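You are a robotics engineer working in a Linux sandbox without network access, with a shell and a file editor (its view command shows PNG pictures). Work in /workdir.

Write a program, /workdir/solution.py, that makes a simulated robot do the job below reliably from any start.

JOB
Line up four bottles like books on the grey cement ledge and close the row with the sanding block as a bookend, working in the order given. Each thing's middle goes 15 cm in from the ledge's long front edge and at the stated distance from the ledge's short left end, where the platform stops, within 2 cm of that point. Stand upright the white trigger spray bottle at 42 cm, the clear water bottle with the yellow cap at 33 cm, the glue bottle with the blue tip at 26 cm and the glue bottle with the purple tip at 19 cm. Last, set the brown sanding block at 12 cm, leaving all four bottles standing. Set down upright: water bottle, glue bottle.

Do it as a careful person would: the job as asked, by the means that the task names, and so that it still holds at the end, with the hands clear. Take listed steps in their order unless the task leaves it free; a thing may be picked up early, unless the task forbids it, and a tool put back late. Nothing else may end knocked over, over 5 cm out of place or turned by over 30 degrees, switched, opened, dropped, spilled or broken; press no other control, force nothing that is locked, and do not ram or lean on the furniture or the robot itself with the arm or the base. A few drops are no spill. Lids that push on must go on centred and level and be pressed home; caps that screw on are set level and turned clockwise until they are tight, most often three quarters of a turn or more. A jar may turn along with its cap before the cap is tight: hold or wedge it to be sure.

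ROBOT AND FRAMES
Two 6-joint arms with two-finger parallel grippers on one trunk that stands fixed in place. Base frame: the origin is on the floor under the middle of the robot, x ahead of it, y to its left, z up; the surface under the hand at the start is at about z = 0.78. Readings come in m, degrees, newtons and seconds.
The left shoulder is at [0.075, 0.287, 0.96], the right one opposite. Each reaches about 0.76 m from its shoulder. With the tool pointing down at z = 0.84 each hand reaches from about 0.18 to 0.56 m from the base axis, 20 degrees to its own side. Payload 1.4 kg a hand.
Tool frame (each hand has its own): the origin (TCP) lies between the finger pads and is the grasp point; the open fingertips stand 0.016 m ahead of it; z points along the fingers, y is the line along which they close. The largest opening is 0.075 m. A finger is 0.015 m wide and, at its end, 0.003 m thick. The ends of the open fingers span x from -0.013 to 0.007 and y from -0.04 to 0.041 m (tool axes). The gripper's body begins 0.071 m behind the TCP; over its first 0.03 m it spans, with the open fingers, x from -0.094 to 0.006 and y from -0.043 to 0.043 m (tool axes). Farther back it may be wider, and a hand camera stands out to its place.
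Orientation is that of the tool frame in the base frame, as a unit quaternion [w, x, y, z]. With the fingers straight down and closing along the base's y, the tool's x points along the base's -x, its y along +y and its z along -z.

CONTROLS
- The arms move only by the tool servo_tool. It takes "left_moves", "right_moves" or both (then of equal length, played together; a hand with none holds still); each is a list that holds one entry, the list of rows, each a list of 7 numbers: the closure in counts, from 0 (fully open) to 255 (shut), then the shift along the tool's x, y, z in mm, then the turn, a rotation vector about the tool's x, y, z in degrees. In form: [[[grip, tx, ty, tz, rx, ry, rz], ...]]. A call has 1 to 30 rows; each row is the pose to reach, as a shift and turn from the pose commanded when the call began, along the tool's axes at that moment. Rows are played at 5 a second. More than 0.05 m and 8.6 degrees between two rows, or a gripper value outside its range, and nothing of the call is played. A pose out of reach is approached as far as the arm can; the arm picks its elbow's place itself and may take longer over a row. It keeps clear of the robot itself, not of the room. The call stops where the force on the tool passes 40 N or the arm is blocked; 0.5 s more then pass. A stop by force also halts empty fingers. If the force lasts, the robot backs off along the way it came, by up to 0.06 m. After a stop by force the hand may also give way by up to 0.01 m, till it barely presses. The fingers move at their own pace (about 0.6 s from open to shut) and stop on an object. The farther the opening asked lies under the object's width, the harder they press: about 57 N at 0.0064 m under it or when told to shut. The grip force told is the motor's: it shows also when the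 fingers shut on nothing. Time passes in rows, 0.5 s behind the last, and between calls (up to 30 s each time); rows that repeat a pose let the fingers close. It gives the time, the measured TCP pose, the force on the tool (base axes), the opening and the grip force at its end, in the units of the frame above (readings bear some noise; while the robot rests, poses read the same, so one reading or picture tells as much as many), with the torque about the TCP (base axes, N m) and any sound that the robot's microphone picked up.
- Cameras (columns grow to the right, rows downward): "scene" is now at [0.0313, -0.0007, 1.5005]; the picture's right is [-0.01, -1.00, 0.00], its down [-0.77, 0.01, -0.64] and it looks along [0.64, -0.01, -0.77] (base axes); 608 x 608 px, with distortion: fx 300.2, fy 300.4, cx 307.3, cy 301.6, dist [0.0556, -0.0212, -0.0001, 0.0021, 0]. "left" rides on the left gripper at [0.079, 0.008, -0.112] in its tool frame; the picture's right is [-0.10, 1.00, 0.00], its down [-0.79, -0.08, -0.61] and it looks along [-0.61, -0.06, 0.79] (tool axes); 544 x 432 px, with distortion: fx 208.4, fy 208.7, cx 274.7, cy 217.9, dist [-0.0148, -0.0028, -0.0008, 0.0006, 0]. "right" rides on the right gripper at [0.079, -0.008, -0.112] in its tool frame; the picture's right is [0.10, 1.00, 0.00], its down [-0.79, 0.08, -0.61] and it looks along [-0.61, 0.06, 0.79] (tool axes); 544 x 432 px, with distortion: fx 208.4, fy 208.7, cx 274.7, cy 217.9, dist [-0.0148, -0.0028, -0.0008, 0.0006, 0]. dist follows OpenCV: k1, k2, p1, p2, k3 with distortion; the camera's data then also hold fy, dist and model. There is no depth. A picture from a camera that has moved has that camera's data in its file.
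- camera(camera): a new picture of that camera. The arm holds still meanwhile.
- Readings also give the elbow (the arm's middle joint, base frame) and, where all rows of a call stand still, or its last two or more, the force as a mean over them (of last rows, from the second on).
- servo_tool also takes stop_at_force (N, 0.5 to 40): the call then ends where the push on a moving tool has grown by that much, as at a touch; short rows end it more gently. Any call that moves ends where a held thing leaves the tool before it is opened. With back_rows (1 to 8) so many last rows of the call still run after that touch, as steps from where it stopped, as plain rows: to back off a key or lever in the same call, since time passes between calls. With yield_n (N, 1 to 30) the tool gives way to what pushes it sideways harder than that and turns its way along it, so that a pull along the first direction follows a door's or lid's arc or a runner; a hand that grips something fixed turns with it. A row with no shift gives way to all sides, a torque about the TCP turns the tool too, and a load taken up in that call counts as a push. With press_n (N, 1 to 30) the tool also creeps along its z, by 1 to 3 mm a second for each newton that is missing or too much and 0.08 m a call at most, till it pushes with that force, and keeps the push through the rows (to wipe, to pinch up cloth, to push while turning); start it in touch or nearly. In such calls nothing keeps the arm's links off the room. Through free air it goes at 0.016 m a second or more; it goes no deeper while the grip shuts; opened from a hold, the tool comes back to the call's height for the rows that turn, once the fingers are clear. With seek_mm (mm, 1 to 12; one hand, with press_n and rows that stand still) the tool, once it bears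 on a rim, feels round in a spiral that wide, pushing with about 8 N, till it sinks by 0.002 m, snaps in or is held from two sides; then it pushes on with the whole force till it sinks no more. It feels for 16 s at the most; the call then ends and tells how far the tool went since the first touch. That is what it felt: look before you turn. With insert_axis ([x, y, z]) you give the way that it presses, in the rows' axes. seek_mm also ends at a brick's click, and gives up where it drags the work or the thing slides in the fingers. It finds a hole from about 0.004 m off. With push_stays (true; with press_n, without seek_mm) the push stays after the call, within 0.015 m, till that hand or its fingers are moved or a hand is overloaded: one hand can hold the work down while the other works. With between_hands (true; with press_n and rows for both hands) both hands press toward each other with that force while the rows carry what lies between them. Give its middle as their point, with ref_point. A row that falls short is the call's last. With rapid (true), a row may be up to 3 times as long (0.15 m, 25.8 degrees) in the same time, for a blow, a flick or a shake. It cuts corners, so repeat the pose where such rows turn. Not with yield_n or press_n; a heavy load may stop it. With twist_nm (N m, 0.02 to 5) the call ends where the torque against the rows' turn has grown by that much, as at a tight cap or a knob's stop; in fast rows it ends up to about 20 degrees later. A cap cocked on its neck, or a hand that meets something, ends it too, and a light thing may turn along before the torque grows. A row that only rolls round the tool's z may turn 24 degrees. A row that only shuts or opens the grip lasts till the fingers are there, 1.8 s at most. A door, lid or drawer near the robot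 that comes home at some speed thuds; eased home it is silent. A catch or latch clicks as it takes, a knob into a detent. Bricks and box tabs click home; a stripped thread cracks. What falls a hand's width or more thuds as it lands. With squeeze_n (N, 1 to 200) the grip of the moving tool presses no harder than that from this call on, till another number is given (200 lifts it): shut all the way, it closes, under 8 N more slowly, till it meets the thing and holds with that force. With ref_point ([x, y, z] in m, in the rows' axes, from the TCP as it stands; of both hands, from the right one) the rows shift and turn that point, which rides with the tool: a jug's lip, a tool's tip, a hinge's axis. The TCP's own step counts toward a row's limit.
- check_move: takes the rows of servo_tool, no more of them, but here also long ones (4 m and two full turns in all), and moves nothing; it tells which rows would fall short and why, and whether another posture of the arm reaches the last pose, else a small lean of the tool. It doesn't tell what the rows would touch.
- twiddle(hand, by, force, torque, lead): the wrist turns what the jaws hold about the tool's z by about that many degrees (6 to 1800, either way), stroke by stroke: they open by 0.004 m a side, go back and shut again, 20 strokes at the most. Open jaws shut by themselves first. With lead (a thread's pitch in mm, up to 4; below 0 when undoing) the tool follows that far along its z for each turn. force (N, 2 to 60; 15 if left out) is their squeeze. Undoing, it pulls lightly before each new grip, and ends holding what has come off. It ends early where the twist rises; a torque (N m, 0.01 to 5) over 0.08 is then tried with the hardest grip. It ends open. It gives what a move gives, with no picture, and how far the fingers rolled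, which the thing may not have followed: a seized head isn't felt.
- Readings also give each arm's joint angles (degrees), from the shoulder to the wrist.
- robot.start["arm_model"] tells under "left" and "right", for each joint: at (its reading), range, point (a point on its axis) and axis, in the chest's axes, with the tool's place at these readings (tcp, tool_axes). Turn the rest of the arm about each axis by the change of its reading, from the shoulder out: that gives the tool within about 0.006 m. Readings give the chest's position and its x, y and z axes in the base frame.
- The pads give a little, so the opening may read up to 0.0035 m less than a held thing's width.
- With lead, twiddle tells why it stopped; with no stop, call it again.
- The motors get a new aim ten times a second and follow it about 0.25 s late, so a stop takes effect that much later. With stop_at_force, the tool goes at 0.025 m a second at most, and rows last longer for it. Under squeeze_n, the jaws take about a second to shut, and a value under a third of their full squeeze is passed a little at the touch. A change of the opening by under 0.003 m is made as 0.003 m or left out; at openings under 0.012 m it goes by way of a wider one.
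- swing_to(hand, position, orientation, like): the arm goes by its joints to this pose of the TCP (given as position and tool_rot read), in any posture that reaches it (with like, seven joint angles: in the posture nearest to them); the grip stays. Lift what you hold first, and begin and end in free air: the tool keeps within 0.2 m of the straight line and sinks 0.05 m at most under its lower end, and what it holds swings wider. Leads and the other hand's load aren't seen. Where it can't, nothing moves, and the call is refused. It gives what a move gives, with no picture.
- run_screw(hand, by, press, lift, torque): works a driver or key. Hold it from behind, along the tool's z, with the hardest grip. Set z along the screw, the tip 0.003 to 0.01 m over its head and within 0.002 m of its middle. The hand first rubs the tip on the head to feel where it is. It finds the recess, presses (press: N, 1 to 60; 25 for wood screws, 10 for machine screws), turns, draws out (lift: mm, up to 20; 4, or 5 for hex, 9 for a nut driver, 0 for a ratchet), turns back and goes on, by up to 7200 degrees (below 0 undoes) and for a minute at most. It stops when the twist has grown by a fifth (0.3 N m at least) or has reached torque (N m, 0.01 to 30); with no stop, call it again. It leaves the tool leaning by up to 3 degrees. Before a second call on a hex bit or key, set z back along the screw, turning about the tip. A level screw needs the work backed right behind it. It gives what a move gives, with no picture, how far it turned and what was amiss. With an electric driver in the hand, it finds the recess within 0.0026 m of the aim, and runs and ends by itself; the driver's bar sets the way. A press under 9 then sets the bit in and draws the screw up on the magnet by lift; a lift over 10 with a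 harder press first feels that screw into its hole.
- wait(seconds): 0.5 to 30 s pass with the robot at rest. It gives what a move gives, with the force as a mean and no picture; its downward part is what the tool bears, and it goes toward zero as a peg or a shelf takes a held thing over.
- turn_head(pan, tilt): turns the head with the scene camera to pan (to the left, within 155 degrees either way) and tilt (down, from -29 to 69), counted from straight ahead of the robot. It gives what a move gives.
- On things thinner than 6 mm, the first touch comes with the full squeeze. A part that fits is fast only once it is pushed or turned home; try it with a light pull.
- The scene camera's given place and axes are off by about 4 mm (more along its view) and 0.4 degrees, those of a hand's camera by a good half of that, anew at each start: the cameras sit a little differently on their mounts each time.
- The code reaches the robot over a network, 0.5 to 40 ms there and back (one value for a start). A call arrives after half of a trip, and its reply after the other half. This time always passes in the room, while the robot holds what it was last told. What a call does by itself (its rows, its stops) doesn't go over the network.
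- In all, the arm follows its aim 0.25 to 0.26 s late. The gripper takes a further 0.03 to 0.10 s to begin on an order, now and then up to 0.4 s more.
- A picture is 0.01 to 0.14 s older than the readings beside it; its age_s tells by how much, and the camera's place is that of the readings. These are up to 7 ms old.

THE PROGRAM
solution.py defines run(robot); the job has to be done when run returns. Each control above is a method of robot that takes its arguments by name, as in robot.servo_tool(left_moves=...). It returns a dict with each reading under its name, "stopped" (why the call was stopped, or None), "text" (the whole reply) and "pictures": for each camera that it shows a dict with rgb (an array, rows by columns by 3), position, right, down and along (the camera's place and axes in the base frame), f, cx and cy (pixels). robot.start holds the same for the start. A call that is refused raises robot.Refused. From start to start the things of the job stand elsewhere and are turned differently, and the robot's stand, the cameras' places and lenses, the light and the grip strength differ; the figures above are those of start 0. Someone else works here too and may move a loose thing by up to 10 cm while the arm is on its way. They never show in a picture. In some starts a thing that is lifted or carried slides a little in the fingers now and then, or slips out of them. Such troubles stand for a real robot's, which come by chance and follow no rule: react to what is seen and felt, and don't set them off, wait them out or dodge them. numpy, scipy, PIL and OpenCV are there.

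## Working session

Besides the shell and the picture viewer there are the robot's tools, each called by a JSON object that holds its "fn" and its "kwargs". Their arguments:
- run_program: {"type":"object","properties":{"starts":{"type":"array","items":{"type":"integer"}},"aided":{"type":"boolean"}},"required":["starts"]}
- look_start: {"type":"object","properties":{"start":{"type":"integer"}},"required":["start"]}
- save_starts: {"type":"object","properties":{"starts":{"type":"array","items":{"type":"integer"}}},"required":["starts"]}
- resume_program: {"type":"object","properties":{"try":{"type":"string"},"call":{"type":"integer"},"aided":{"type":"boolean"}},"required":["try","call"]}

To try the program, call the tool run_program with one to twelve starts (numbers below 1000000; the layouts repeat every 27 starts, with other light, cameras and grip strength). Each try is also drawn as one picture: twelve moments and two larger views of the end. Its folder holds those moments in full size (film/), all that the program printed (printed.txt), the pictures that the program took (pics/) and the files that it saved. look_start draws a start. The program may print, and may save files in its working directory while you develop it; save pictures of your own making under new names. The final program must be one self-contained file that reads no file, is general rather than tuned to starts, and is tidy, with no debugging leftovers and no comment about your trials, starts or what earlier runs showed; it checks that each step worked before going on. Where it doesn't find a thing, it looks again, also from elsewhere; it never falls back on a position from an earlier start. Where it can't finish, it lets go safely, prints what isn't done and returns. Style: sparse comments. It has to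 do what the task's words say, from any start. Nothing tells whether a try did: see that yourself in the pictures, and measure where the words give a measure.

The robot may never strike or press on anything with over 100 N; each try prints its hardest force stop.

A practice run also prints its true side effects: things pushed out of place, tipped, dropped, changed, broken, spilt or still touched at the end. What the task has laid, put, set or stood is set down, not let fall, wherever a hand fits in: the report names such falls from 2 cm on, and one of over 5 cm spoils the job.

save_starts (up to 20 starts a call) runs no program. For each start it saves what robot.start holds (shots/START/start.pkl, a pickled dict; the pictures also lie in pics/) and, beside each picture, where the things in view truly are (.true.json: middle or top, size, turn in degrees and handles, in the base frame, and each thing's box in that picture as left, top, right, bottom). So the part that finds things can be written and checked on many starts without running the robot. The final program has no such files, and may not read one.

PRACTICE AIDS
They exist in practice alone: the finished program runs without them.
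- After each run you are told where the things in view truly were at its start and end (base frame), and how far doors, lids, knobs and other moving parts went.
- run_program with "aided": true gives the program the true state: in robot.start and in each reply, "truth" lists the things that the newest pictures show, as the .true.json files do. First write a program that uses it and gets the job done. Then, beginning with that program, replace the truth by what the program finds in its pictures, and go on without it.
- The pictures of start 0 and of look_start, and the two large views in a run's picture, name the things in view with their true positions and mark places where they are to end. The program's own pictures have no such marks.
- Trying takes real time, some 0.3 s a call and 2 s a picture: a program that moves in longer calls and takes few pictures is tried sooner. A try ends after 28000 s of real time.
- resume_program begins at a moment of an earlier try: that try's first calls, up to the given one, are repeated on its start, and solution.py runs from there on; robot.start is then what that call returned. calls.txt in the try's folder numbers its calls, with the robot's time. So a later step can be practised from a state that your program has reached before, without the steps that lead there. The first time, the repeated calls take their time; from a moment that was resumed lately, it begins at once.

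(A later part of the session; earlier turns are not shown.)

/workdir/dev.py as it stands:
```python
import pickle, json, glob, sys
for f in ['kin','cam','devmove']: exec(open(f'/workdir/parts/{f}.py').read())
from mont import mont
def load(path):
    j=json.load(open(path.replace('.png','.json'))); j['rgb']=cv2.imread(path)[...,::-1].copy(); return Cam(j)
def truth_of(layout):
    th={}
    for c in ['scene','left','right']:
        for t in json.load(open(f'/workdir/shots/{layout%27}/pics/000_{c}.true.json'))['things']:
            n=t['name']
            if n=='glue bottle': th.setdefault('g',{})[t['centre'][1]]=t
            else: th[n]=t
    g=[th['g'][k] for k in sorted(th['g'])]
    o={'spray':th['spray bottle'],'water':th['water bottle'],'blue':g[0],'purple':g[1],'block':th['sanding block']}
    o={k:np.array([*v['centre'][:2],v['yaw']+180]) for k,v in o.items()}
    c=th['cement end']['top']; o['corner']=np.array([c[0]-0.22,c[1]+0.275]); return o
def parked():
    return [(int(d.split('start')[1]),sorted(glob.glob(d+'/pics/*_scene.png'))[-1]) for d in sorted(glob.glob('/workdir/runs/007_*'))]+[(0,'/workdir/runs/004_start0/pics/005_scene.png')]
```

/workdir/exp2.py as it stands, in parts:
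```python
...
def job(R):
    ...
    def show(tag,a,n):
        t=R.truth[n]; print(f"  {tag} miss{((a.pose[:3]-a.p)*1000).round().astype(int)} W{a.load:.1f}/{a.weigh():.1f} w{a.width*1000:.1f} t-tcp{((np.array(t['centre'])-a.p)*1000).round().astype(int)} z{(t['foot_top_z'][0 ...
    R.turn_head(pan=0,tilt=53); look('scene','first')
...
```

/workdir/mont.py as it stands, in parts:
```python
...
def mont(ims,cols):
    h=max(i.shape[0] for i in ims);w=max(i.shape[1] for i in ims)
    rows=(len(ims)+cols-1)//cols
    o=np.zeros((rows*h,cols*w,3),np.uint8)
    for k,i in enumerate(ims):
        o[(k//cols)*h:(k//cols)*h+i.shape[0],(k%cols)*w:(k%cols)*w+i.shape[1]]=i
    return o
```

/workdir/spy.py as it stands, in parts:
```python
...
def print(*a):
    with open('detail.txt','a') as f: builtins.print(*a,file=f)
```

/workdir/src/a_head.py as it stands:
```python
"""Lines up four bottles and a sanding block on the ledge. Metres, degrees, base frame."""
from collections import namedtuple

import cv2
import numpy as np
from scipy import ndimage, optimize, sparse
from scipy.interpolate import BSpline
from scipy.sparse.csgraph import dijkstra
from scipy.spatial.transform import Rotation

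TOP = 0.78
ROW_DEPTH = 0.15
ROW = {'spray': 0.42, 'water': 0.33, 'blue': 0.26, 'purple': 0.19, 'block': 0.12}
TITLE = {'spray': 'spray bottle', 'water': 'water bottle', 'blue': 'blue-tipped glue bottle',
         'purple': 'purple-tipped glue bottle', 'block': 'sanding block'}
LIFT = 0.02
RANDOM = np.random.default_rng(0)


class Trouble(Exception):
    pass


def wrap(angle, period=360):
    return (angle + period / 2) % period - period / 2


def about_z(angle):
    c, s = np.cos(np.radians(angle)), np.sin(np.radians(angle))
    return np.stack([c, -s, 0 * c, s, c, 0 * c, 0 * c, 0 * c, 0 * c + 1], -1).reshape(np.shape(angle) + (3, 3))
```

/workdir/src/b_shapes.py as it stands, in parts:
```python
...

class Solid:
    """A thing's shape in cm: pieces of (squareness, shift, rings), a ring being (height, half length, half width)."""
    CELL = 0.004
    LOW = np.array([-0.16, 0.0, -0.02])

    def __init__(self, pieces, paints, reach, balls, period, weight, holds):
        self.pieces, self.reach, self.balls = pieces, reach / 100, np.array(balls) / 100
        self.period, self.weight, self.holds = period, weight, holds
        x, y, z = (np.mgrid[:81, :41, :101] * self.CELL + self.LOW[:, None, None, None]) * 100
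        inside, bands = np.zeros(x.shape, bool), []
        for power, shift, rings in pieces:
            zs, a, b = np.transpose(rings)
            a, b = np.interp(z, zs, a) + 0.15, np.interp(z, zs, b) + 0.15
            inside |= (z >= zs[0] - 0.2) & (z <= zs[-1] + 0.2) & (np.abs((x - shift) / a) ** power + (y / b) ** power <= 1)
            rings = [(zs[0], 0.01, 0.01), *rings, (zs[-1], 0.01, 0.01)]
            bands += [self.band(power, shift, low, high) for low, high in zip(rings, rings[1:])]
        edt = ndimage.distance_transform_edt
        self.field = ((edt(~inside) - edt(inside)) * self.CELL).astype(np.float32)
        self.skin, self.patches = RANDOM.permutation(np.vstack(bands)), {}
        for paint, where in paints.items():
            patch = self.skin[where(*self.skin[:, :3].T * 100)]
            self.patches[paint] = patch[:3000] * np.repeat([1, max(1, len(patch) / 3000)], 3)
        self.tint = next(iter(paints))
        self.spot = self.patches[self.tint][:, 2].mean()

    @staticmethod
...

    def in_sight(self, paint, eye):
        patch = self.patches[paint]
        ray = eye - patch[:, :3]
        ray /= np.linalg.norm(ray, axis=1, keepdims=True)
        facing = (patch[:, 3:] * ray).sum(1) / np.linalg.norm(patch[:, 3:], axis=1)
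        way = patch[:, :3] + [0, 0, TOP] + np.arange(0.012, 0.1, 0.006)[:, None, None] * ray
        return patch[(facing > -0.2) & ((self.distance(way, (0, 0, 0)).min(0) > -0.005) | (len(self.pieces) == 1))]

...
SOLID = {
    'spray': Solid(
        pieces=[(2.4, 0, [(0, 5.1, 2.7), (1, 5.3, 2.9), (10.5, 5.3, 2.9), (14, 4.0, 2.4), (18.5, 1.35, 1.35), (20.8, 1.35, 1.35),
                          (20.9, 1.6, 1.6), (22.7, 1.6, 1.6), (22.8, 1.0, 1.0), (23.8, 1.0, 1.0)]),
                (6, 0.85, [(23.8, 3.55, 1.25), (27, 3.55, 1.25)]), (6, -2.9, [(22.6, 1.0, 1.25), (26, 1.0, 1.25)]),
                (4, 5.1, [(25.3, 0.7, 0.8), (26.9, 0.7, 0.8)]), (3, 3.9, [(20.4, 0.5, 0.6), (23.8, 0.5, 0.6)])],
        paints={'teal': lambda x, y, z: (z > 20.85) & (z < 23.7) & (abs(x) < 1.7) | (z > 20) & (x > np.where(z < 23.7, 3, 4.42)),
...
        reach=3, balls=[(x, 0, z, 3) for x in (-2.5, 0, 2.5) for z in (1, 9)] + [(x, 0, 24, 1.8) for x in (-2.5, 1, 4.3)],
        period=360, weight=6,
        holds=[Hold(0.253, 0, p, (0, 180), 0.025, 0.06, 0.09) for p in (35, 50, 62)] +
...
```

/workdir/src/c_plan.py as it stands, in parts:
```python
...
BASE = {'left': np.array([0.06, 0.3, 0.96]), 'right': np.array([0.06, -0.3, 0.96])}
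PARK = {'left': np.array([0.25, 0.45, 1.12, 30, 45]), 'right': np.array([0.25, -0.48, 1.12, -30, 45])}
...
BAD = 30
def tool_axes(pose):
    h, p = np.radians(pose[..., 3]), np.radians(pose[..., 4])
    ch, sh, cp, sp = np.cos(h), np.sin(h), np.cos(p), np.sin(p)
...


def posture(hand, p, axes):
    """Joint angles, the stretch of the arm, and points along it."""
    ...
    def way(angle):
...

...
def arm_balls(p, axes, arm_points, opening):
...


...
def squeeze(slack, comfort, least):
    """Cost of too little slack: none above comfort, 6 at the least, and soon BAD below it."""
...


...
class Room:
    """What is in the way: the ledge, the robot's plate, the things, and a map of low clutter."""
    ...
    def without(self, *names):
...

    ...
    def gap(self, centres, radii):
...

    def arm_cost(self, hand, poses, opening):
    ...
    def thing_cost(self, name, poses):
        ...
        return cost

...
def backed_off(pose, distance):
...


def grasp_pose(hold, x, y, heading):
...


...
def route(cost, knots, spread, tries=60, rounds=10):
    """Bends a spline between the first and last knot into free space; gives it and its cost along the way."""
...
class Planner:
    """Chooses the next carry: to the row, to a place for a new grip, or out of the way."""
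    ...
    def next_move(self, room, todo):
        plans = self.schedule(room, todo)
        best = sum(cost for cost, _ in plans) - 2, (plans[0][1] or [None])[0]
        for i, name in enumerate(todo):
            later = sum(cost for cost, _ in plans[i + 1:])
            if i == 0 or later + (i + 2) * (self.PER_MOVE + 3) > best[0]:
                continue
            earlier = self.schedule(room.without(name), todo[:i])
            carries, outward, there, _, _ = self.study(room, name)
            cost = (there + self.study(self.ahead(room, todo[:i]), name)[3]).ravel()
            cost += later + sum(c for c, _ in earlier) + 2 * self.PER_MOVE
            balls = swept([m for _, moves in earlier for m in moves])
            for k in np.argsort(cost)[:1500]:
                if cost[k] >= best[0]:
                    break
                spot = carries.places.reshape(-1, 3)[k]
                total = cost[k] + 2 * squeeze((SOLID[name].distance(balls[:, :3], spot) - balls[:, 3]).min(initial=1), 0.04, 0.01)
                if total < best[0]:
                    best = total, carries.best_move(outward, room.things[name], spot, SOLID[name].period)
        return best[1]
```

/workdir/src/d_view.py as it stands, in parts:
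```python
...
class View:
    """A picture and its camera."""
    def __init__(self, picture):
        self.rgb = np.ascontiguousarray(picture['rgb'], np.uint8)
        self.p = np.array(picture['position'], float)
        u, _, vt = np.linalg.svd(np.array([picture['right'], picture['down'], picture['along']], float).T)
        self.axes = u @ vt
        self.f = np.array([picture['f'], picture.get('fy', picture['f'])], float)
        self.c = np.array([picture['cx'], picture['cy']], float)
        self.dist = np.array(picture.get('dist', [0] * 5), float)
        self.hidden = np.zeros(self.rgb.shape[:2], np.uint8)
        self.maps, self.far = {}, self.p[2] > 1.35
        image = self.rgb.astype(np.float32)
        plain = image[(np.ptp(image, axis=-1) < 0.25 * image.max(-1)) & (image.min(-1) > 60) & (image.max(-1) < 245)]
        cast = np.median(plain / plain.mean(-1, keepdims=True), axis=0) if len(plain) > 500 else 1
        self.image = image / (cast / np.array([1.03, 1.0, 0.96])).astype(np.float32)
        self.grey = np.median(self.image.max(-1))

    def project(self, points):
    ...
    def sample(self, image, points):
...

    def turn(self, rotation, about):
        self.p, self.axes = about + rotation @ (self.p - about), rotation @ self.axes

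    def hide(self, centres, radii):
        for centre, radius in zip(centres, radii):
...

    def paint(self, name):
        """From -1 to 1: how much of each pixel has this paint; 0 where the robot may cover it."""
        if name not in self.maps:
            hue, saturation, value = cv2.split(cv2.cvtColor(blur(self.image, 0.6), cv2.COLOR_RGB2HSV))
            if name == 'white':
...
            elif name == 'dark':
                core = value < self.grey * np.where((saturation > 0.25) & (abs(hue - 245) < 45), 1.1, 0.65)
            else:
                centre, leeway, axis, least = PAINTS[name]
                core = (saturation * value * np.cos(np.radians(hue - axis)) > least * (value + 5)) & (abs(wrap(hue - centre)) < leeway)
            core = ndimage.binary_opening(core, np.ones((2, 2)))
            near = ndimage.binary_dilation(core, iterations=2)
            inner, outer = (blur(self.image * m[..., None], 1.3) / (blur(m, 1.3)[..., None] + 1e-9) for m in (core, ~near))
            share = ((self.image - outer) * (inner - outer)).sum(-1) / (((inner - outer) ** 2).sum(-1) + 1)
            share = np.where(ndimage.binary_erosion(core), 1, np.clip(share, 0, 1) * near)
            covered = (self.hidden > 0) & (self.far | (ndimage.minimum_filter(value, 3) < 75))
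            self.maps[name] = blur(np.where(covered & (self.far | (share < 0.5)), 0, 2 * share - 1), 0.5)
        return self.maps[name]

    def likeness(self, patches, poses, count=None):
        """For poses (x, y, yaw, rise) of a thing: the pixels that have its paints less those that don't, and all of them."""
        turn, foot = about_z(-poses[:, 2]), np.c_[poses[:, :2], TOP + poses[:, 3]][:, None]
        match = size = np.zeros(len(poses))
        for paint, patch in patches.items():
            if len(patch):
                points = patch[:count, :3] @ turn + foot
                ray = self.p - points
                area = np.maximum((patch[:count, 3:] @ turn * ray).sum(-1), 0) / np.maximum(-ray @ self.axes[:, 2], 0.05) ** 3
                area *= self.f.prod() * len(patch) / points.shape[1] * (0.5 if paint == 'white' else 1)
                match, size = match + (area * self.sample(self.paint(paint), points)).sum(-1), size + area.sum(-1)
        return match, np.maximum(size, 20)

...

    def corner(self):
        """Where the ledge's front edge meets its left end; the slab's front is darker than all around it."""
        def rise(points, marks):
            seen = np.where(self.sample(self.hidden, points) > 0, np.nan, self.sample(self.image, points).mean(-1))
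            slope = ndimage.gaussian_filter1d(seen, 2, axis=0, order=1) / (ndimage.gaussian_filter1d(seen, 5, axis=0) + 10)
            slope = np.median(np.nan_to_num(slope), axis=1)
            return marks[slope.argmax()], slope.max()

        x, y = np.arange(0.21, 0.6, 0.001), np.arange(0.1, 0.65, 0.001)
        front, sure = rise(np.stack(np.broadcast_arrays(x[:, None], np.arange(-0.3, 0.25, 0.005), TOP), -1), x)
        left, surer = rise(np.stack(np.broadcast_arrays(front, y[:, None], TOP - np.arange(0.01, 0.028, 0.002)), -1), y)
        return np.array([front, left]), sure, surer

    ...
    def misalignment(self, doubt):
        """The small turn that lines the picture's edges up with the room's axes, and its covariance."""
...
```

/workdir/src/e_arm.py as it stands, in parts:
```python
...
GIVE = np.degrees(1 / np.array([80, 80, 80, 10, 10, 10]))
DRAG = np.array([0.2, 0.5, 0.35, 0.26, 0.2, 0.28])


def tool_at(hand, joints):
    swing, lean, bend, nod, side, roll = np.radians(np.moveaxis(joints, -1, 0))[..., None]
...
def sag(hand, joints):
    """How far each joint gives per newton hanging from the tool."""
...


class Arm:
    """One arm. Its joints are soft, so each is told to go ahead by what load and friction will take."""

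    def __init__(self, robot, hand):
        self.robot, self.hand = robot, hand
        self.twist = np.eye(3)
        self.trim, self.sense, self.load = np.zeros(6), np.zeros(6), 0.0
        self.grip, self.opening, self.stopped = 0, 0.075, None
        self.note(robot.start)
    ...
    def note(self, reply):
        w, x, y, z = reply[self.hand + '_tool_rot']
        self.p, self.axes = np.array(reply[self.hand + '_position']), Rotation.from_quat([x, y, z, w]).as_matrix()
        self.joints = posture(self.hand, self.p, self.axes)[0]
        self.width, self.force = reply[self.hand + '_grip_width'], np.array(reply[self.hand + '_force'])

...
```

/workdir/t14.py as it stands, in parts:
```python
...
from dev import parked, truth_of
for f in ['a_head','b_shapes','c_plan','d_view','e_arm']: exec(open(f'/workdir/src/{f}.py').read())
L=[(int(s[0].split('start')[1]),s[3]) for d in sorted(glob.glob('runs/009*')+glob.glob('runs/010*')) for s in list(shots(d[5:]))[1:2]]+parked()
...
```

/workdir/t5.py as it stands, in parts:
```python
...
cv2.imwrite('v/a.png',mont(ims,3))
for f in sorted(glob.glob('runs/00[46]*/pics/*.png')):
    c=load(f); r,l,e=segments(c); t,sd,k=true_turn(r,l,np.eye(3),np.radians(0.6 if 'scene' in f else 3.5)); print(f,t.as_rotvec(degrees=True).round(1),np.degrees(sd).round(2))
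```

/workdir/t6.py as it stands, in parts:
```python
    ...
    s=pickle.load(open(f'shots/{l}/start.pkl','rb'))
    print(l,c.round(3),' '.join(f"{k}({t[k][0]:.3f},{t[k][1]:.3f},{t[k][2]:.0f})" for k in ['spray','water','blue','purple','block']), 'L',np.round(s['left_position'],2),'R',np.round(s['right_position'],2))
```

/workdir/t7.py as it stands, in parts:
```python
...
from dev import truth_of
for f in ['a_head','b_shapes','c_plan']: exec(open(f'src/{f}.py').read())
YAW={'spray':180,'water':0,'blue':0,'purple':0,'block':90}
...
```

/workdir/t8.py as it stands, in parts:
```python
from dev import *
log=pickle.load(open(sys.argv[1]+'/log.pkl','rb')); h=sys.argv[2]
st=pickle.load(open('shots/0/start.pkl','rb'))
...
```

```bash
cd /workdir; python - <<'E'
s=open('src/b_shapes.py').read()
s=s.replace("""(x > np.where(z < 23.7, 3, 4.42)),
                'white': lambda x, y, z: (z > 26.99) | (z > 12.5) & (z < 17.5) & (abs(y) < 1.2)},""","""(x > np.where(z < 23.7, 3, 4.42))},""")
s=s.replace("reach=3, balls","reach=2.1, balls").replace("period=360, weight=6","period=360, weight=7")
s=s.replace("        self.spot = self.patches[self.tint][:, 2].mean()\n","")
s=s.replace('''    def in_sight(self, paint, eye):
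        patch = self.patches[paint]
        ray = eye - patch[:, :3]
''','''    def in_sight(self, pose, eye):
        """The part of the thing's bright patch that faces the eye."""
        patch = self.patches[self.tint]
        ray = about_z(-pose[2]) @ (eye - [*pose[:2], TOP]) - patch[:, :3]
''')
s=s.replace('''class Solid:''','''def placed(points, pose):
    return points[:, :3] @ about_z(-pose[2]) + [*pose[:2], TOP]


class Solid:''')
open('src/b_shapes.py','w').write(s)

s=open('src/d_view.py').read()
s=s.replace("""            if name == 'white':
                core = (value > min(1.62 * self.grey, 235)) & (saturation < np.where(abs(hue - 210) < 50, 0.06, 0.16))
            elif name == 'dark':""","""            if name == 'dark':""")
s=s.replace("value < self.grey * np.where","value < np.median(value) * np.where").replace("        self.grey = np.median(self.image.max(-1))\n","")
s=s.replace('''    def turn(self, rotation, about):
        self.p, self.axes = about + rotation @ (self.p - about), rotation @ self.axes

''','')
a=s.index("    def likeness(self"); b=s.index("    def corner(self")
s=s[:a]+'''    def likeness(self, paint, patch, poses, count=None):
        """For poses (x, y, yaw, rise) of a patch: the pixels that have its paint less those that don't, and all of them."""
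        turn = about_z(-poses[:, 2])
        points = patch[:count, :3] @ turn + np.c_[poses[:, :2], TOP + poses[:, 3]][:, None]
        ray = self.p - points
        area = np.maximum((patch[:count, 3:] @ turn * ray).sum(-1), 0) / np.maximum(-ray @ self.axes[:, 2], 0.05) ** 3
        area *= self.f.prod() * len(patch) / points.shape[1]
        return (area * self.sample(self.paint(paint), points)).sum(-1), np.maximum(area.sum(-1), 20)

    def track(self, name, pose, doubt):
        """The best matching (x, y, yaw, rise) near a pose, from -1 to 1 how well it matches, and its size in pixels."""
        solid, pose = SOLID[name], np.r_[pose[:3], 0]
        doubt = np.array(doubt) * [1, 1, not solid.round, 1]
        patch, free = solid.in_sight(pose, self.p), np.diag(doubt)[doubt > 0]
        tries, best, scale = RANDOM.normal(size=(600, len(free))) * 1.2, np.zeros(len(free)), 0.4
        steps = np.vstack([best, np.indices((3,) * len(free)).reshape(len(free), -1).T - 1])
        for attempt in range(30):
            match, size = self.likeness(solid.tint, patch, pose + tries @ free, 900 if attempt else 80)
            k = (match - 0.015 * size.mean() * (tries ** 2).sum(-1)).argmax()
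            best, scale = tries[k], scale if k else scale / 2
            tries = best + steps * scale
            if scale < 0.04:
                break
        return pose + best @ free, match[k] / size[k], size[k]

    def search(self, name, low, high):
        """The pose within a rectangle of the ledge where the thing stands out best, and how well it does."""
        solid = SOLID[name]
        step, ring = solid.reach / 3, np.hypot(*np.mgrid[-6:7, -6:7]).round() == 6
        grid = np.stack(np.meshgrid(*[np.arange(a - 6 * step, b + 6 * step, step) for a, b in zip(low, high)], indexing='ij'), -1)
        places, options = grid.reshape(-1, 2), []
        for yaw in [0] if solid.round else range(0, solid.period, 15):
            patch = solid.in_sight([*places.mean(0), yaw], self.p)
            match, size = self.likeness(solid.tint, patch, np.c_[places, np.tile([yaw, 0], (len(places), 1))], 60)
            match = (match / size).reshape(grid.shape[:2])
            around = np.maximum(ndimage.maximum_filter(match, footprint=ring), 0)
            i, j = np.add(np.unravel_index((match - around)[6:-6, 6:-6].argmax(), np.subtract(match.shape, 12)), 6)
            options.append((match[i, j] - around[i, j], around[i, j], [*grid[i, j], yaw]))
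        found = []
        for _, around, pose in sorted(options)[-8:]:
            pose, match, size = self.track(name, pose, [0.008, 0.008, 10, 0])
            found.append(((match - around) * size, list(pose[:3]), match - around))
        _, pose, quality = max(found)
        if 'dark' in solid.patches:
            pose[2] = self.label_turn(solid, pose)
        return np.array(pose), quality

    def label_turn(self, solid, pose):
        yaws = np.arange(0, 360, 5)
        poses = np.array([(pose[0] + dx, pose[1], yaw, 0) for yaw in yaws for dx in (-0.002, 0, 0.002)])
        match = self.likeness('dark', solid.patches['dark'], poses, 1500)[0].reshape(-1, 3).max(1)
        return yaws[ndimage.gaussian_filter1d(match, 1.5, mode='wrap').argmax()]

    def shows(self, room, name):
        """Whether neither the robot nor another thing hides the thing's bright patch."""
        points = placed(SOLID[name].in_sight(room.things[name], self.p)[:80], room.things[name])
        rays = points + np.linspace(0.02, 0.4, 40)[:, None, None] * (self.p - points)
        free = room.without(name).gap(np.swapaxes(rays, 0, 1), 0) > 0
        return (free & (self.sample(1 - self.hidden, points) > 0)).mean() > 0.7

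'''+s[b:]
s=s.replace('''        return np.array([front, left]), sure, surer''','''        return np.array([front, left]) if min(sure, surer) > 0.05 else None''')
s=s.rstrip()+'''


class Clutter:
    """Whatever else lies on the ledge: it stands out from the stripes that run along the ledge."""
    CELL, SHAPE = 0.004, (130, 225)

    def __init__(self, corner):
        self.origin = corner - [0, 0.03 + self.CELL * self.SHAPE[1]]
        self.taken = np.zeros(self.SHAPE, bool)

    def cells(self, places):
        return tuple(np.moveaxis(((places - self.origin) / self.CELL).round().astype(int).clip(0, np.subtract(self.SHAPE, 1)), -1, 0))

    def update(self, view, things):
        points = np.dstack([*(np.indices(self.SHAPE) * self.CELL + self.origin[:, None, None]), np.full(self.SHAPE, TOP)])
        covered = view.sample(view.hidden, points) > 0
        for name, pose in things.items():
            rays = placed(SOLID[name].skin[:4000], pose) - view.p
            covered[self.cells(view.p[:2] + rays[:, :2] * (TOP - view.p[2]) / rays[:, 2:])] = True
        covered = ndimage.binary_dilation(covered, iterations=6)
        seen = np.ma.array(np.log(view.sample(view.image, points) + 8), mask=np.dstack([covered] * 3))
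        change = (seen - np.ma.median(seen, axis=1, keepdims=True)).filled(0)
        odd = (change.mean(-1) > 0.33) | (change.mean(-1) < -0.55) | (change.std(-1) > 0.11)
        self.taken = np.where(covered, self.taken, ndimage.binary_opening(odd, np.ones((3, 3))))
        self.room_left = ndimage.distance_transform_edt(np.pad(~self.taken, ((0, 1), (0, 0)))) * self.CELL

    def cost(self, centres, radius):
        return np.minimum(squeeze(self.room_left[self.cells(centres[..., :2])].min(-1) - radius, 0.025, 0.006), 0.7 * BAD)


'''
open('src/d_view.py','w').write(s)
s=open('src/b_shapes.py').read()
s=s.replace("        self.tint = next(iter(paints))\n","        self.tint, self.round = next(iter(paints)), reach < 2\n")
open('src/b_shapes.py','w').write(s)

s=open('src/e_arm.py').read()
s=s[:s.index("class Arm:")]
s=s.replace("DRAG = np.array([0.2, 0.5, 0.35, 0.26, 0.2, 0.28])\n","""DRAG = np.array([0.2, 0.5, 0.35, 0.26, 0.2, 0.28])
# How far off may be: the six joints' zeros, the camera's turn and place on the hand, the arm's place in the scene.
DOUBTS = np.array([0.7, 1.6, 1.6, 2.6, 2, 2, 0.25, 0.25, 0.25, 0.0015, 0.002, 0.0015, 0.004, 0.003])
""")
s+='''def tool_read(reply, hand):
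    w, x, y, z = reply[hand + '_tool_rot']
    return np.array(reply[hand + '_position']), Rotation.from_quat([x, y, z, w]).as_matrix()


class Calibration:
    """Where a hand truly is, learned from what its camera sees."""

    def __init__(self, hand, p, axes, view):
        self.hand, self.home = hand, posture(hand, p, axes)[0]
        self.mount = axes.T @ (view.p - p), axes.T @ view.axes
        self.errors, self.sightings = np.zeros(len(DOUBTS)), []

    def tool(self, joints, errors=None):
        errors = self.errors if errors is None else errors
        p, axes = tool_at(self.hand, joints + errors[:6])
        return p + np.r_[errors[12:], 0], axes

    def joints_for(self, poses):
        return posture(self.hand, poses[..., :3] - np.r_[self.errors[12:], 0], tool_axes(poses))[0] - self.errors[:6]

    def cameras(self, joints, errors):
        p, axes = self.tool(joints, errors)
        return p + axes @ (self.mount[0] + errors[9:12]), axes @ Rotation.from_rotvec(errors[6:9], degrees=True).as_matrix() @ self.mount[1]

    def learn(self, view, test):
        def misses(errors):
            at_home = tool_at(self.hand, self.home + np.outer([0, 1], errors[:6]))[0]
            seen = [test(p, axes) for (_, test), p, axes in zip(self.sightings, *self.cameras(joints, errors))]
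            return np.concatenate([errors / DOUBTS, (at_home[1] - at_home[0]) / 0.005, *[s / (1 + s @ s / 6) ** 0.35 for s in seen]])

        self.sightings = self.sightings[-23:] + [(view.joints, test)]
        joints = np.array([q for q, _ in self.sightings])
        self.errors = optimize.least_squares(misses, self.errors, x_scale=DOUBTS, ftol=1e-3).x
        view.p, view.axes = self.cameras(view.joints, self.errors)

    def level(self, view, opening):
        """Sets a picture straight by the room's edges, and learns from that."""
        axes = view.axes @ self.mount[1].T
        p = view.p - axes @ self.mount[0]
        view.joints, _, arm = posture(self.hand, p, axes)
        view.hide(*arm_balls(p, axes, arm, opening))
        view.p, view.axes = self.cameras(view.joints, self.errors)
        turn, covariance = view.misalignment(3 if len(self.sightings) < 3 else 1.5)
        straight = Rotation.from_rotvec(turn).as_matrix() @ view.axes
        weights = np.linalg.cholesky(np.linalg.inv(covariance + np.radians(0.25) ** 2 * np.eye(3))).T
        self.learn(view, lambda p, axes: weights @ (axes @ straight.T - straight @ axes.T)[[2, 0, 1], [1, 2, 0]] / 2)
        return view

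    def sight(self, view, seen, known):
        """Learns from a point that is seen in one place and known to be in another."""
        ray = (seen - view.p) @ view.axes / np.linalg.norm(seen - view.p)
        self.learn(view, lambda p, axes: np.cross(axes @ ray, known - p) / 0.0025)
        return view.axes @ ray


class Arm:
    """One arm. Its joints are soft, so each is told to go ahead by what load and friction will take."""

    def __init__(self, robot, hand):
        self.robot, self.hand = robot, hand
        view = View(robot.start['pictures'][hand])
        self.calibration = Calibration(hand, *tool_read(robot.start, hand), view)
        self.trim, self.sense, self.load = np.zeros(6), np.zeros(6), 0.0
        self.opening, self.stopped = 0.075, None
        self.note(robot.start)
        self.calibration.level(view, self.width)
        self.resync(0)

    def note(self, reply):
        self.joints, self.width = posture(self.hand, *tool_read(reply, self.hand))[0], reply[self.hand + '_grip_width']

    def resync(self, lead):
        p, axes = self.calibration.tool(self.joints)
        self.pose = np.r_[p, np.degrees([np.arctan2(-axes[0, 1], axes[1, 1]), np.arctan2(-axes[2, 0], -axes[2, 2])])]
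        self.wanted, self.command = self.joints, self.joints + lead

    def miss(self):
        return self.calibration.tool(self.joints)[0] - self.pose[:3]

    def balls(self):
        p, axes = self.calibration.tool(self.joints)
        arm = posture(self.hand, p, axes)[2]
        centres, radii = arm_balls(p, axes, arm, self.width)
        return np.vstack([centres, np.linspace(BASE[self.hand], arm[-1], 8)]), np.r_[radii + 0.004, [0.05] * 8]

    def look(self):
        return self.calibration.level(View(self.robot.camera(camera=self.hand)['pictures'][self.hand]), self.width)

    def send(self, poses):
        """Plays the poses as rows; any change of load, trim or calibration is blended in. False if it was cut short."""
        joints = self.calibration.joints_for(np.vstack([self.pose, poses]))
        fade = np.linspace(1, 0, len(joints))[:, None]
        joints += fade * (self.wanted - joints[0])
        lead = self.trim + self.load * sag(self.hand, joints)
        for k, step in enumerate(np.diff(joints, axis=0, prepend=joints[:1])):
            self.sense = np.clip(self.sense + step / 0.25, -1, 1)
            lead[k] += DRAG * self.sense
        commands = joints + lead + fade * (self.command - joints[0] - lead[0])
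        p, axes = tool_at(self.hand, commands)
        turns = Rotation.from_matrix(np.swapaxes(axes[:-1], 1, 2) @ axes[1:]).magnitude()
        parts = int(max(np.linalg.norm(np.diff(p, axis=0), axis=1).max() / 0.045, np.degrees(turns.max()) / 8)) + 1
        commands = np.concatenate([np.linspace(a, b, parts + 1)[1:] for a, b in zip(commands, commands[1:])])
        for piece in np.array_split(commands, (len(commands) + 29) // 30):
            p, axes = tool_at(self.hand, np.vstack([self.command, piece]))
            rows = np.c_[np.full(len(piece), round(255 * (1 - self.opening / 0.075))), (p[1:] - p[0]) @ axes[0] * 1000,
                         Rotation.from_matrix(axes[0].T @ axes[1:]).as_rotvec(degrees=True)]
            reply = self.robot.servo_tool(**{self.hand + '_moves': [rows.round(3).tolist()]})
            self.note(reply)
            self.command, self.stopped = piece[-1], reply['stopped']
            if self.stopped:
                self.load = 0.0
                self.resync(0)
                return False
        self.pose, self.wanted = poses[-1].copy(), joints[-1]
        if any('out of reach' in key for key in reply) and np.linalg.norm(self.miss()) > 0.03:
            self.stopped = 'out of reach'
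            self.resync(lead[-1])
        return not self.stopped

    def stay(self, rows=2):
        return self.send(np.tile(self.pose, (rows, 1)))

    def follow(self, path, step=0.036, turn=6.5):
        path = np.vstack([self.pose, path])
        change = np.diff(path, axis=0)
        clock = np.r_[0, np.cumsum(np.maximum(np.linalg.norm(change[:, :3], axis=1) / step,
                                              np.linalg.norm(change[:, 3:], axis=1) / turn) + 1e-6)]
        marks = np.linspace(0, clock[-1], int(clock[-1] / 26) + 2)
        for a, b in zip(marks, marks[1:]):
            n = np.arange(int(b - a) + 3)
            pace = np.cumsum(np.minimum(np.minimum(n + 1, len(n) - n), 3))
            times = a + (b - a) * pace / pace[-1]
            if not self.send(np.stack([np.interp(times, clock, v) for v in path.T], -1)):
                return False
        return True

    def bear(self):
        """Learns from the joints' lag what the hand carries, and makes up for it."""
        for _ in range(5):
            give = sag(self.hand, self.joints)
            more = np.clip((self.wanted - self.joints) @ give / (give @ give + 0.02), -self.load, 2)
            if abs(more) < 0.3 or self.load + more > 12:
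                break
            self.load += more
            if not self.stay(3):
                return False
        return self.settle()

    def settle(self, tries=3):
        """Takes up what lag is left, unless it is so large that something must be in the way."""
        for _ in range(tries):
            lag, miss = self.calibration.joints_for(self.pose) - self.joints, np.linalg.norm(self.miss())
            if miss < 0.002 and np.abs(lag).max() < 0.8 or miss > 0.03:
                break
            lag = self.wanted - self.joints
            sense = np.clip(self.sense + lag / 0.4, -1, 1)
            self.trim = np.clip(self.trim + 0.7 * lag - 0.5 * DRAG * (sense - self.sense), -2.5, 2.5)
            self.sense = sense
            if not self.stay():
                return False
        return np.linalg.norm(self.miss()) < 0.008

    def open(self, opening):
        self.opening = opening
        return self.stay(1)

    def way_to(self, room, target):
        """A free way for the empty hand, high up where it can be."""
        def cost(poses):
            return room.arm_cost(self.hand, poses, self.opening) + np.clip((TOP + 0.31 - poses[..., 2]) / 0.1, 0, 1.5)

        allowed = max(BAD, cost(np.stack([self.pose, target])).max() + 5)
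        for rise in (0.08, 0.14, 0.0, 0.2, 0.05, 0.12):
            knots = np.linspace(self.pose, target, 6)
            knots[1:-1, 2] = np.minimum(knots[1:-1, 2] + rise, TOP + 0.37)
            path, costs = route(cost, knots, np.array([0.05, 0.05, 0.04, 18, 14]), 90, 14)
            if costs.max() < allowed:
                return path
        raise Trouble(f'no free way for the {self.hand} hand')


'''
open('src/e_arm.py','w').write(s)

open('src/f_job.py','w').write('''# ---------------------------------------------------------------- the job

# The nozzle faces the robot and the glue bottles stand edge-on; the block is longer than its place, so the row gives a little.
YAW = {'spray': 180, 'water': 0, 'blue': 0, 'purple': 0, 'block': 90}
YIELD = {'spray': 0.003, 'water': 0.003, 'blue': 0.004, 'purple': 0.008, 'block': -0.002}
LOOKOUTS = [('left', [0.4, 0.36, 1.12, -45, 62]), ('right', [0.4, -0.36, 1.12, 45, 62]),
            ('left', [0.3, 0.15, 1.12, -25, 55]), ('right', [0.3, -0.15, 1.12, 25, 55])]


class Job:
    def __init__(self, robot):
        self.robot = robot
        self.arms = {hand: Arm(robot, hand) for hand in BASE}
        self.room = self.planner = self.levelling = None
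        self.sharp, self.placings = set(), dict.fromkeys(ROW, 0)

    def overview(self):
        view = View(self.robot.camera(camera='scene')['pictures']['scene'])
        for arm in self.arms.values():
            view.hide(*arm.balls())
        if self.levelling is None:
            self.levelling = Rotation.from_rotvec(view.misalignment(0.5)[0]).as_matrix()
        view.axes = self.levelling @ view.axes
        return view

    def begin(self):
        for hand, arm in self.arms.items():
            x, y, z = arm.pose[:3]
            if not arm.follow([[x, y, max(z, TOP + 0.22), 0, 12], [x, y, TOP + 0.35, 0, 42], PARK[hand]], 0.03):
                raise Trouble(f'the {hand} hand was stopped')
            arm.settle()
            arm.look()
        for pan, tilt in (0, 53), (0, 53), (12, 58), (-12, 48):
            self.robot.turn_head(pan=pan, tilt=tilt)
            self.levelling = None
            corner = self.overview().corner()
            if corner is not None:
                break
        else:
            raise Trouble("the ledge's corner wasn't found")
        self.room = Room(corner, {}, Clutter(corner))
        self.planner = Planner({n: np.r_[corner + [ROW_DEPTH, -ROW[n] - YIELD[n]], YAW[n]] for n in ROW})

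    def search(self, view, name):
        pose, quality = view.search(name, self.room.corner + [0, -0.9], self.room.corner + [0.52, 0])
        if quality > 0.25:
            self.room.things[name] = pose
        return quality > 0.25

    def update(self, view):
        """Follows the things in a scene picture; gives those that are not where they were."""
        moved = []
        for name, old in list(self.room.things.items()):
            if view.shows(self.room, name):
                pose, quality, _ = view.track(name, old, [0.01, 0.01, 4, 0])
                if quality > 0.25:
                    self.room.things[name] = pose[:3]
                    self.sharp.add(name)
                elif not self.search(view, name):
                    del self.room.things[name]
                if name not in self.room.things or np.linalg.norm((self.room.things[name] - old)[:2]) > 0.012:
                    moved.append(name)
        return moved

    def survey(self):
        for attempt in range(2):
            view = self.overview()
            self.update(view)
            self.sharp |= {name for name in ROW if name not in self.room.things and self.search(view, name)}
            self.room.clutter.update(view, self.room.things)
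            if len(self.room.things) == len(ROW):
                return
        for hand, lookout in LOOKOUTS:
            missing, arm = [name for name in ROW if name not in self.room.things], self.arms[hand]
            if missing:
                self.travel(arm, np.array(lookout, float))
                view = arm.look()
                self.sharp -= {name for name in missing if self.search(view, name)}
                self.travel(arm, PARK[hand])

    def error(self, name):
        if name not in self.room.things:
            return np.inf
        return np.linalg.norm(self.room.things[name][:2] - self.planner.goals[name][:2])

    def undone(self):
        """What is still to be set, in order. A thing is set right before the next one's turn; later only if it must be."""
        todo = []
        for k, name in enumerate(ROW):
            settled = self.placings[name] > 2 or any(self.placings[later] for later in list(ROW)[k + 1:])
            if not self.placings[name] or self.error(name) > (0.014 if settled else 0.008):
                todo.append(name)
        return todo

    def travel(self, arm, target):
        for _ in range(3):
            if arm.follow(arm.way_to(self.room, target)):
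                return
        raise Trouble(f'the {arm.hand} hand was stopped: {arm.stopped}')

    def aim(self, arm, name, pose):
        """How far from this pose the hand's camera finds the thing, across its line of sight; None if it isn't there."""
        view = arm.look()
        found, quality, _ = view.track(name, pose, [0.012, 0.012, 3, 0.008])
        middle = SOLID[name].in_sight(pose, view.p).mean(0, keepdims=True)
        seen, known = placed(middle, found)[0] + [0, 0, found[3]], placed(middle, pose)[0]
        if quality < 0.2 or np.linalg.norm(seen - known) > 0.035:
            return None
        ray = (seen - view.p) / np.linalg.norm(seen - view.p)
        if name in self.sharp:
            ray = arm.calibration.sight(view, seen, known)
        return view.p + ray * ((known - view.p) @ ray) - known

    def take(self, arm, move):
        """Closes the fingers on the thing, from the start of the way in. False if it was not to be had."""
        name, hold = move.name, move.hold
        if self.update(self.overview()):
            return False
        pose = self.room.things[name]
        grasp = grasp_pose(hold, *pose[:2], move.path[0, 2])
        off = self.aim(arm, name, pose)
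        if off is None:
            del self.room.things[name]
            return False
        grasp[:3] += off
        if not (arm.follow(backed_off(grasp, hold.way), 0.008, 2) and arm.settle()):
            return False
        if not arm.follow(grasp, 0.012) or np.linalg.norm(arm.miss()) > 0.009:
            return False
        off = self.aim(arm, name, pose)
        if off is None or np.linalg.norm(off) > 0.015:
            return False
        grasp[:3] = grasp_pose(hold, *pose[:2], 0 + move.path[0, 2])[:3] + off
        return arm.follow(grasp, 0.004, 2) and arm.settle(2) and arm.open(0) and abs(arm.width - hold.width) < 0.008

    def bring(self, arm, move):
        """Lifts the thing just clear, carries it, and sets it down. False if it got away."""
        name, hold, free = move.name, move.hold, self.room.without(move.name)
        up = np.array([0, 0, LIFT + arm.pose[2] - TOP - hold.z, 0, 0])

        def poses(path):
            return grasp_pose(hold, *np.moveaxis(path, -1, 0)) + up

        def cost(path):
            return free.arm_cost(arm.hand, poses(path), hold.width) + free.thing_cost(name, path - [0, 0, move.turn])

        def holding(done):
            return done and abs(arm.width - hold.width) < 0.01

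        knots = np.stack([np.interp(np.linspace(0, 1, 8), np.linspace(0, 1, len(move.path)), v) for v in move.path.T], -1)
        knots[0, :2] = self.room.things[name][:2]
        path = route(cost, knots, np.array([0.012, 0.012, 8]) * min(1, len(move.path) / 6))[0]
        trim, arm.load = arm.trim, SOLID[name].weight
        done = holding(arm.follow(arm.pose + [0, 0, LIFT, 0, 0], 0.004)) and holding(arm.bear() or not arm.stopped)
        done = done and holding(arm.follow(poses(path), 0.014, 5)) and holding(arm.settle() or not arm.stopped)
        if not arm.stopped:
            done = holding(arm.follow(arm.pose - [0, 0, LIFT, 0, 0], 0.004)) and done
        arm.trim, arm.load = trim, 0.0
        if not arm.stopped:
            arm.send(np.linspace(arm.pose, arm.pose - [0, 0, 0.002, 0, 0], 6))
        heading = np.radians(arm.pose[3])
        self.room.things[name] = np.r_[arm.pose[:2] + hold.back * np.array([np.cos(heading), np.sin(heading)]), arm.pose[3] - move.turn]
        return done

    def carry(self, move):
        arm, hold = self.arms[move.hand], move.hold
        before = backed_off(grasp_pose(hold, *move.path[0]), hold.way)
        arm.open(hold.opening)
        self.travel(arm, before)
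        arm.settle()
        if self.take(arm, move):
            if self.bring(arm, move) and np.allclose(move.path[-1, :2], self.planner.goals[move.name][:2]):
                self.placings[move.name] += 1
            before = backed_off(arm.pose, hold.way)
        arm.open(hold.opening)
        arm.follow(before, 0.015)
        self.travel(arm, PARK[move.hand])

    def work(self):
        self.begin()
        for _ in range(30):
            self.survey()
            todo = self.undone()
            if not todo:
                return
            lost = [name for name in todo if name not in self.room.things]
            if lost:
                raise Trouble(f"the {TITLE[lost[0]]} wasn't found standing on the ledge")
            move = self.planner.next_move(self.room, todo)
            if move is None:
                raise Trouble(f'no way was found to bring the {TITLE[todo[0]]}')
            self.carry(move)
        raise Trouble('too many tries')


def run(robot):
    job = Job(robot)
    try:
        job.work()
    except (Trouble, robot.Refused) as trouble:
        print('Stopped:', trouble)
    left = job.undone() if job.planner else list(ROW)
    print('Not done: ' + ', '.join(TITLE[name] for name in left) if left else 'The row is complete.')
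''')

s=open('src/c_plan.py').read()
s=s.replace('''            cost += later + sum(c for c, _ in earlier) + 2 * self.PER_MOVE
''','''            cost += later + sum(c for c, _ in earlier) + 2 * self.PER_MOVE
            cost[np.linalg.norm(carries.places[..., :2] - self.goals[name][:2], axis=-1).ravel() < 0.035] = np.inf
''')
open('src/c_plan.py','w').write(s)
E
sed -i 's/^LIFT = 0.02/LIFT = 0.017/' src/a_head.py
cat > vis.py <<'E'
import pickle, json, glob, sys, re
for f in ['a_head','b_shapes','c_plan','d_view','e_arm','f_job']: exec(open(f'/workdir/src/{f}.py').read())
from mont import mont
def pic(path):
    j=json.load(open(path.replace('.png','.json'))); j['rgb']=cv2.imread(path)[...,::-1].copy(); return j
def shots(pattern):
    """(run, tag, camera, png, truth, held, last readings)"""
    for d in sorted(glob.glob('/workdir/runs/'+pattern)):
        log=pickle.load(open(d+'/log.pkl','rb')); last={}; P=iter([p for p in sorted(glob.glob(d+'/pics/*.png'),key=lambda p:int(p.split('/')[-1].split('_')[0])) if '/000_' not in p])
        for i,(tag,name,kw,rep,tr,held) in enumerate(log):
            if 'left_position' in rep: last=rep
            if name=='camera': yield d.split('/')[-1],tag,kw['camera'],next(P),tr,held,last
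def view_of(s):
    v=View(pic(s[3]))
    for h in BASE:
        p,A=tool_read(s[6],h); c,r=arm_balls(p,A,posture(h,p,A)[2],s[6][h+'_grip_width']); v.hide(c,r+0.003)
    return v
def level(v,d=.5): v.axes=Rotation.from_rotvec(v.misalignment(d)[0]).as_matrix()@v.axes; return v
def tpose(t): return np.array([*t['centre'][:2],t['yaw']+180,t['foot_top_z'][0]-TOP])
def outline(v,name,pose,im,k,off=(0,0)):
    S=SOLID[name]; pose=np.r_[pose,0]
    for power,shift,rings in S.pieces:
        m=np.zeros(im.shape[:2],np.uint8); a=np.radians(np.arange(0,360,5)); o=np.c_[np.cos(a),np.sin(a)]; o/=(np.abs(o)**power).sum(1,keepdims=True)**(1/power)
        R=[((v.project(np.c_[shift+o[:,0]*r[1],o[:,1]*r[2],0*a+r[0]]/100@about_z(-pose[2])+[pose[0],pose[1],TOP+pose[3]])-off+.5)*k-.5).clip(-3000,3000) for r in rings]
        for p,q in zip(R,R[1:]): cv2.fillConvexPoly(m,cv2.convexHull(np.vstack([p,q]).round().astype(np.int32)),1)
        im[(m>0)&(cv2.erode(m,np.ones((3,3)))==0)]=(0,0,255)
def targets(pattern):
    S=list(shots(pattern))
    for i,s in enumerate(S):
        if s[2]!='scene':
            n=s[5] or next((t[5] for t in S[i:i+4] if t[5] and t[0]==s[0]),None)
            if n: yield s,n
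E
cat > t15.py <<'E'
import time
from dev import parked, truth_of
from vis import *
L=[(int(s[0].split('start')[1]),s[3]) for d in sorted(glob.glob('runs/009*')+glob.glob('runs/010*')) for s in list(shots(d[5:]))[1:2]]+parked()
E={n:[] for n in [*ROW,'c']}; t0=time.time(); ims=[]
for st,f in L:
    v=level(View(pic(f)))
    T=truth_of(st); c=v.corner(); E['c'].append((c-T['corner'])*1000)
    out=f"{st:3d} c{E['c'][-1].round()}"; th={}
    for n in ROW:
        p,q=v.search(n,c+[0,-0.9],c+[0.52,0]); th[n]=p; e=np.r_[(p[:2]-T[n][:2])*1000,wrap(p[2]-T[n][2],SOLID[n].period)*(n!='water')]; E[n].append(e)
        out+=f" | {e[0]:4.0f}{e[1]:4.0f}{e[2]:4.0f} {q:.2f}"
    print(out); C=Clutter(c); C.update(v,th)
    pts=np.dstack([*(np.indices(C.SHAPE)*C.CELL+C.origin[:,None,None]),np.full(C.SHAPE,TOP)]); im=v.sample(v.rgb,pts)[...,::-1].copy(); im[C.taken]=(255,0,255); ims.append(im[::-1,::-1])
print((time.time()-t0)/len(L)); cv2.imwrite('v/a.png',mont(ims,6))
E
python t15.py 2>&1 | tail -26
```

```text
 27 c[6. 1.] |    6  -6   1 0.73 |    9  -5   0 0.84 |    7  -4   0 0.77 |    7  -3  10 0.75 |    4  -3  -0 0.95
 32 c[-2.  6.] |   -6   3   0 0.61 |   -7   6   0 0.81 |   -5   5   0 0.67 |   -5   4   5 0.63 |   -5   2  -2 0.92
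 28 c[4. 3.] |    1   1   1 0.68 |   -0   2   0 0.85 |    1   2   5 0.74 |    1   1  10 0.72 |    2   1  -2 0.93
 30 c[ 5. 11.] |    6  -1  -1 0.77 |   10   2  -0 0.79 |    8   3  -5 0.76 |    8   5   5 0.73 |    3   5  -3 0.94
 33 c[0. 7.] |   -0  -1  -1 0.65 |    3   2   0 0.80 |    1   3   0 0.59 |    1   3   5 0.61 |   -1   3  -2 0.94
 35 c[2. 0.] |   -3   2   4 0.61 |   -5   3   0 0.79 |   -4   1   0 0.64 |   -3  -0   5 0.66 |   -3  -3  -1 0.94
 40 c[3. 5.] |    2   1  -0 0.71 |    2   3   0 0.82 |    3   3  -5 0.67 |    4   2   5 0.66 |    3   3  -2 0.91
 42 c[0. 5.] |   -1   0   3 0.72 |   -2   2  -0 0.83 |   -1   2   0 0.76 |   -1   2   5 0.71 |   -1   2  -2 0.93
 47 c[5. 6.] |    9  -4  -1 0.67 |   10  -1   0 0.85 |   10   0   0 0.65 |   11   2   5 0.66 |    5   1   0 0.95
 50 c[2. 2.] |    2  -3  -1 0.62 |    4  -2  -0 0.87 |    2  -1   0 0.65 |    3  -1  10 0.67 |   -0  -1  -1 0.95
108 c[0. 9.] |    0  -1   1 0.75 |    5  -0   0 0.83 |    3   2   0 0.81 |    3   3  10 0.77 |   -2   2  -1 0.96
109 c[-4.  7.] |   -5  -1  -1 0.64 |   -5   2   0 0.86 |   -4   2   0 0.71 |   -4   2  10 0.69 |   -5   3   1 0.94
110 c[-2.  7.] |   -2  -2  -0 0.68 |   -2   1  -0 0.87 |   -1   2   5 0.76 |   -1   2  10 0.76 |   -4   1  -1 0.94
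111 c[4. 1.] |    5  -6   1 0.78 |    8  -5  -0 0.85 |    6  -4  -5 0.72 |    7  -3   5 0.68 |    3  -3  -2 0.96
112 c[2. 7.] |    1  -0  -0 0.71 |    3   2  -0 0.85 |    3   3   0 0.76 |    3   3   5 0.75 |    1   2  -3 0.94
113 c[-6.  3.] |   -9  -1  -1 0.63 |   -9   1   0 0.83 |   -8   1   0 0.68 |   -8   1   5 0.65 |   -8  -1  -0 0.93
114 c[3. 6.] |    2   1  -0 0.69 |    3   3   0 0.75 |    3   3   0 0.67 |    3   3  10 0.68 |    3   3  -2 0.92
115 c[1. 8.] |    2  -2  -1 0.66 |    3   1   0 0.83 |    4   1   0 0.69 |    4   3  10 0.65 |   -1   2  -3 0.94
116 c[7. 2.] |    3  -1   1 0.66 |    4  -0   0 0.77 |    5  -1   0 0.67 |    5  -1  10 0.67 |    6  -2  -1 0.93
117 c[1. 4.] |   -2   3   2 0.69 |   -3   3   0 0.85 |   -2   2  -5 0.70 |   -1   1  10 0.67 |   -2   2  -3 0.91
118 c[0. 6.] |    1  -0  -1 0.57 |    7   1   0 0.67 |    2   1  -5 0.62 |    2   3  10 0.61 |   -3   1  -1 0.96
119 c[-2.  3.] |   -5   1   2 0.67 |   -8   2  -0 0.84 |   -6   1   0 0.72 |   -6   0  10 0.70 |   -5  -1  -0 0.93
  0 c[-2.  8.] |   -3   2   1 0.73 |   -2   3   0 0.87 |   -3   3  -5 0.76 |   -3   4  10 0.75 |   -4   2   0 0.96
3.5715503070665444
```

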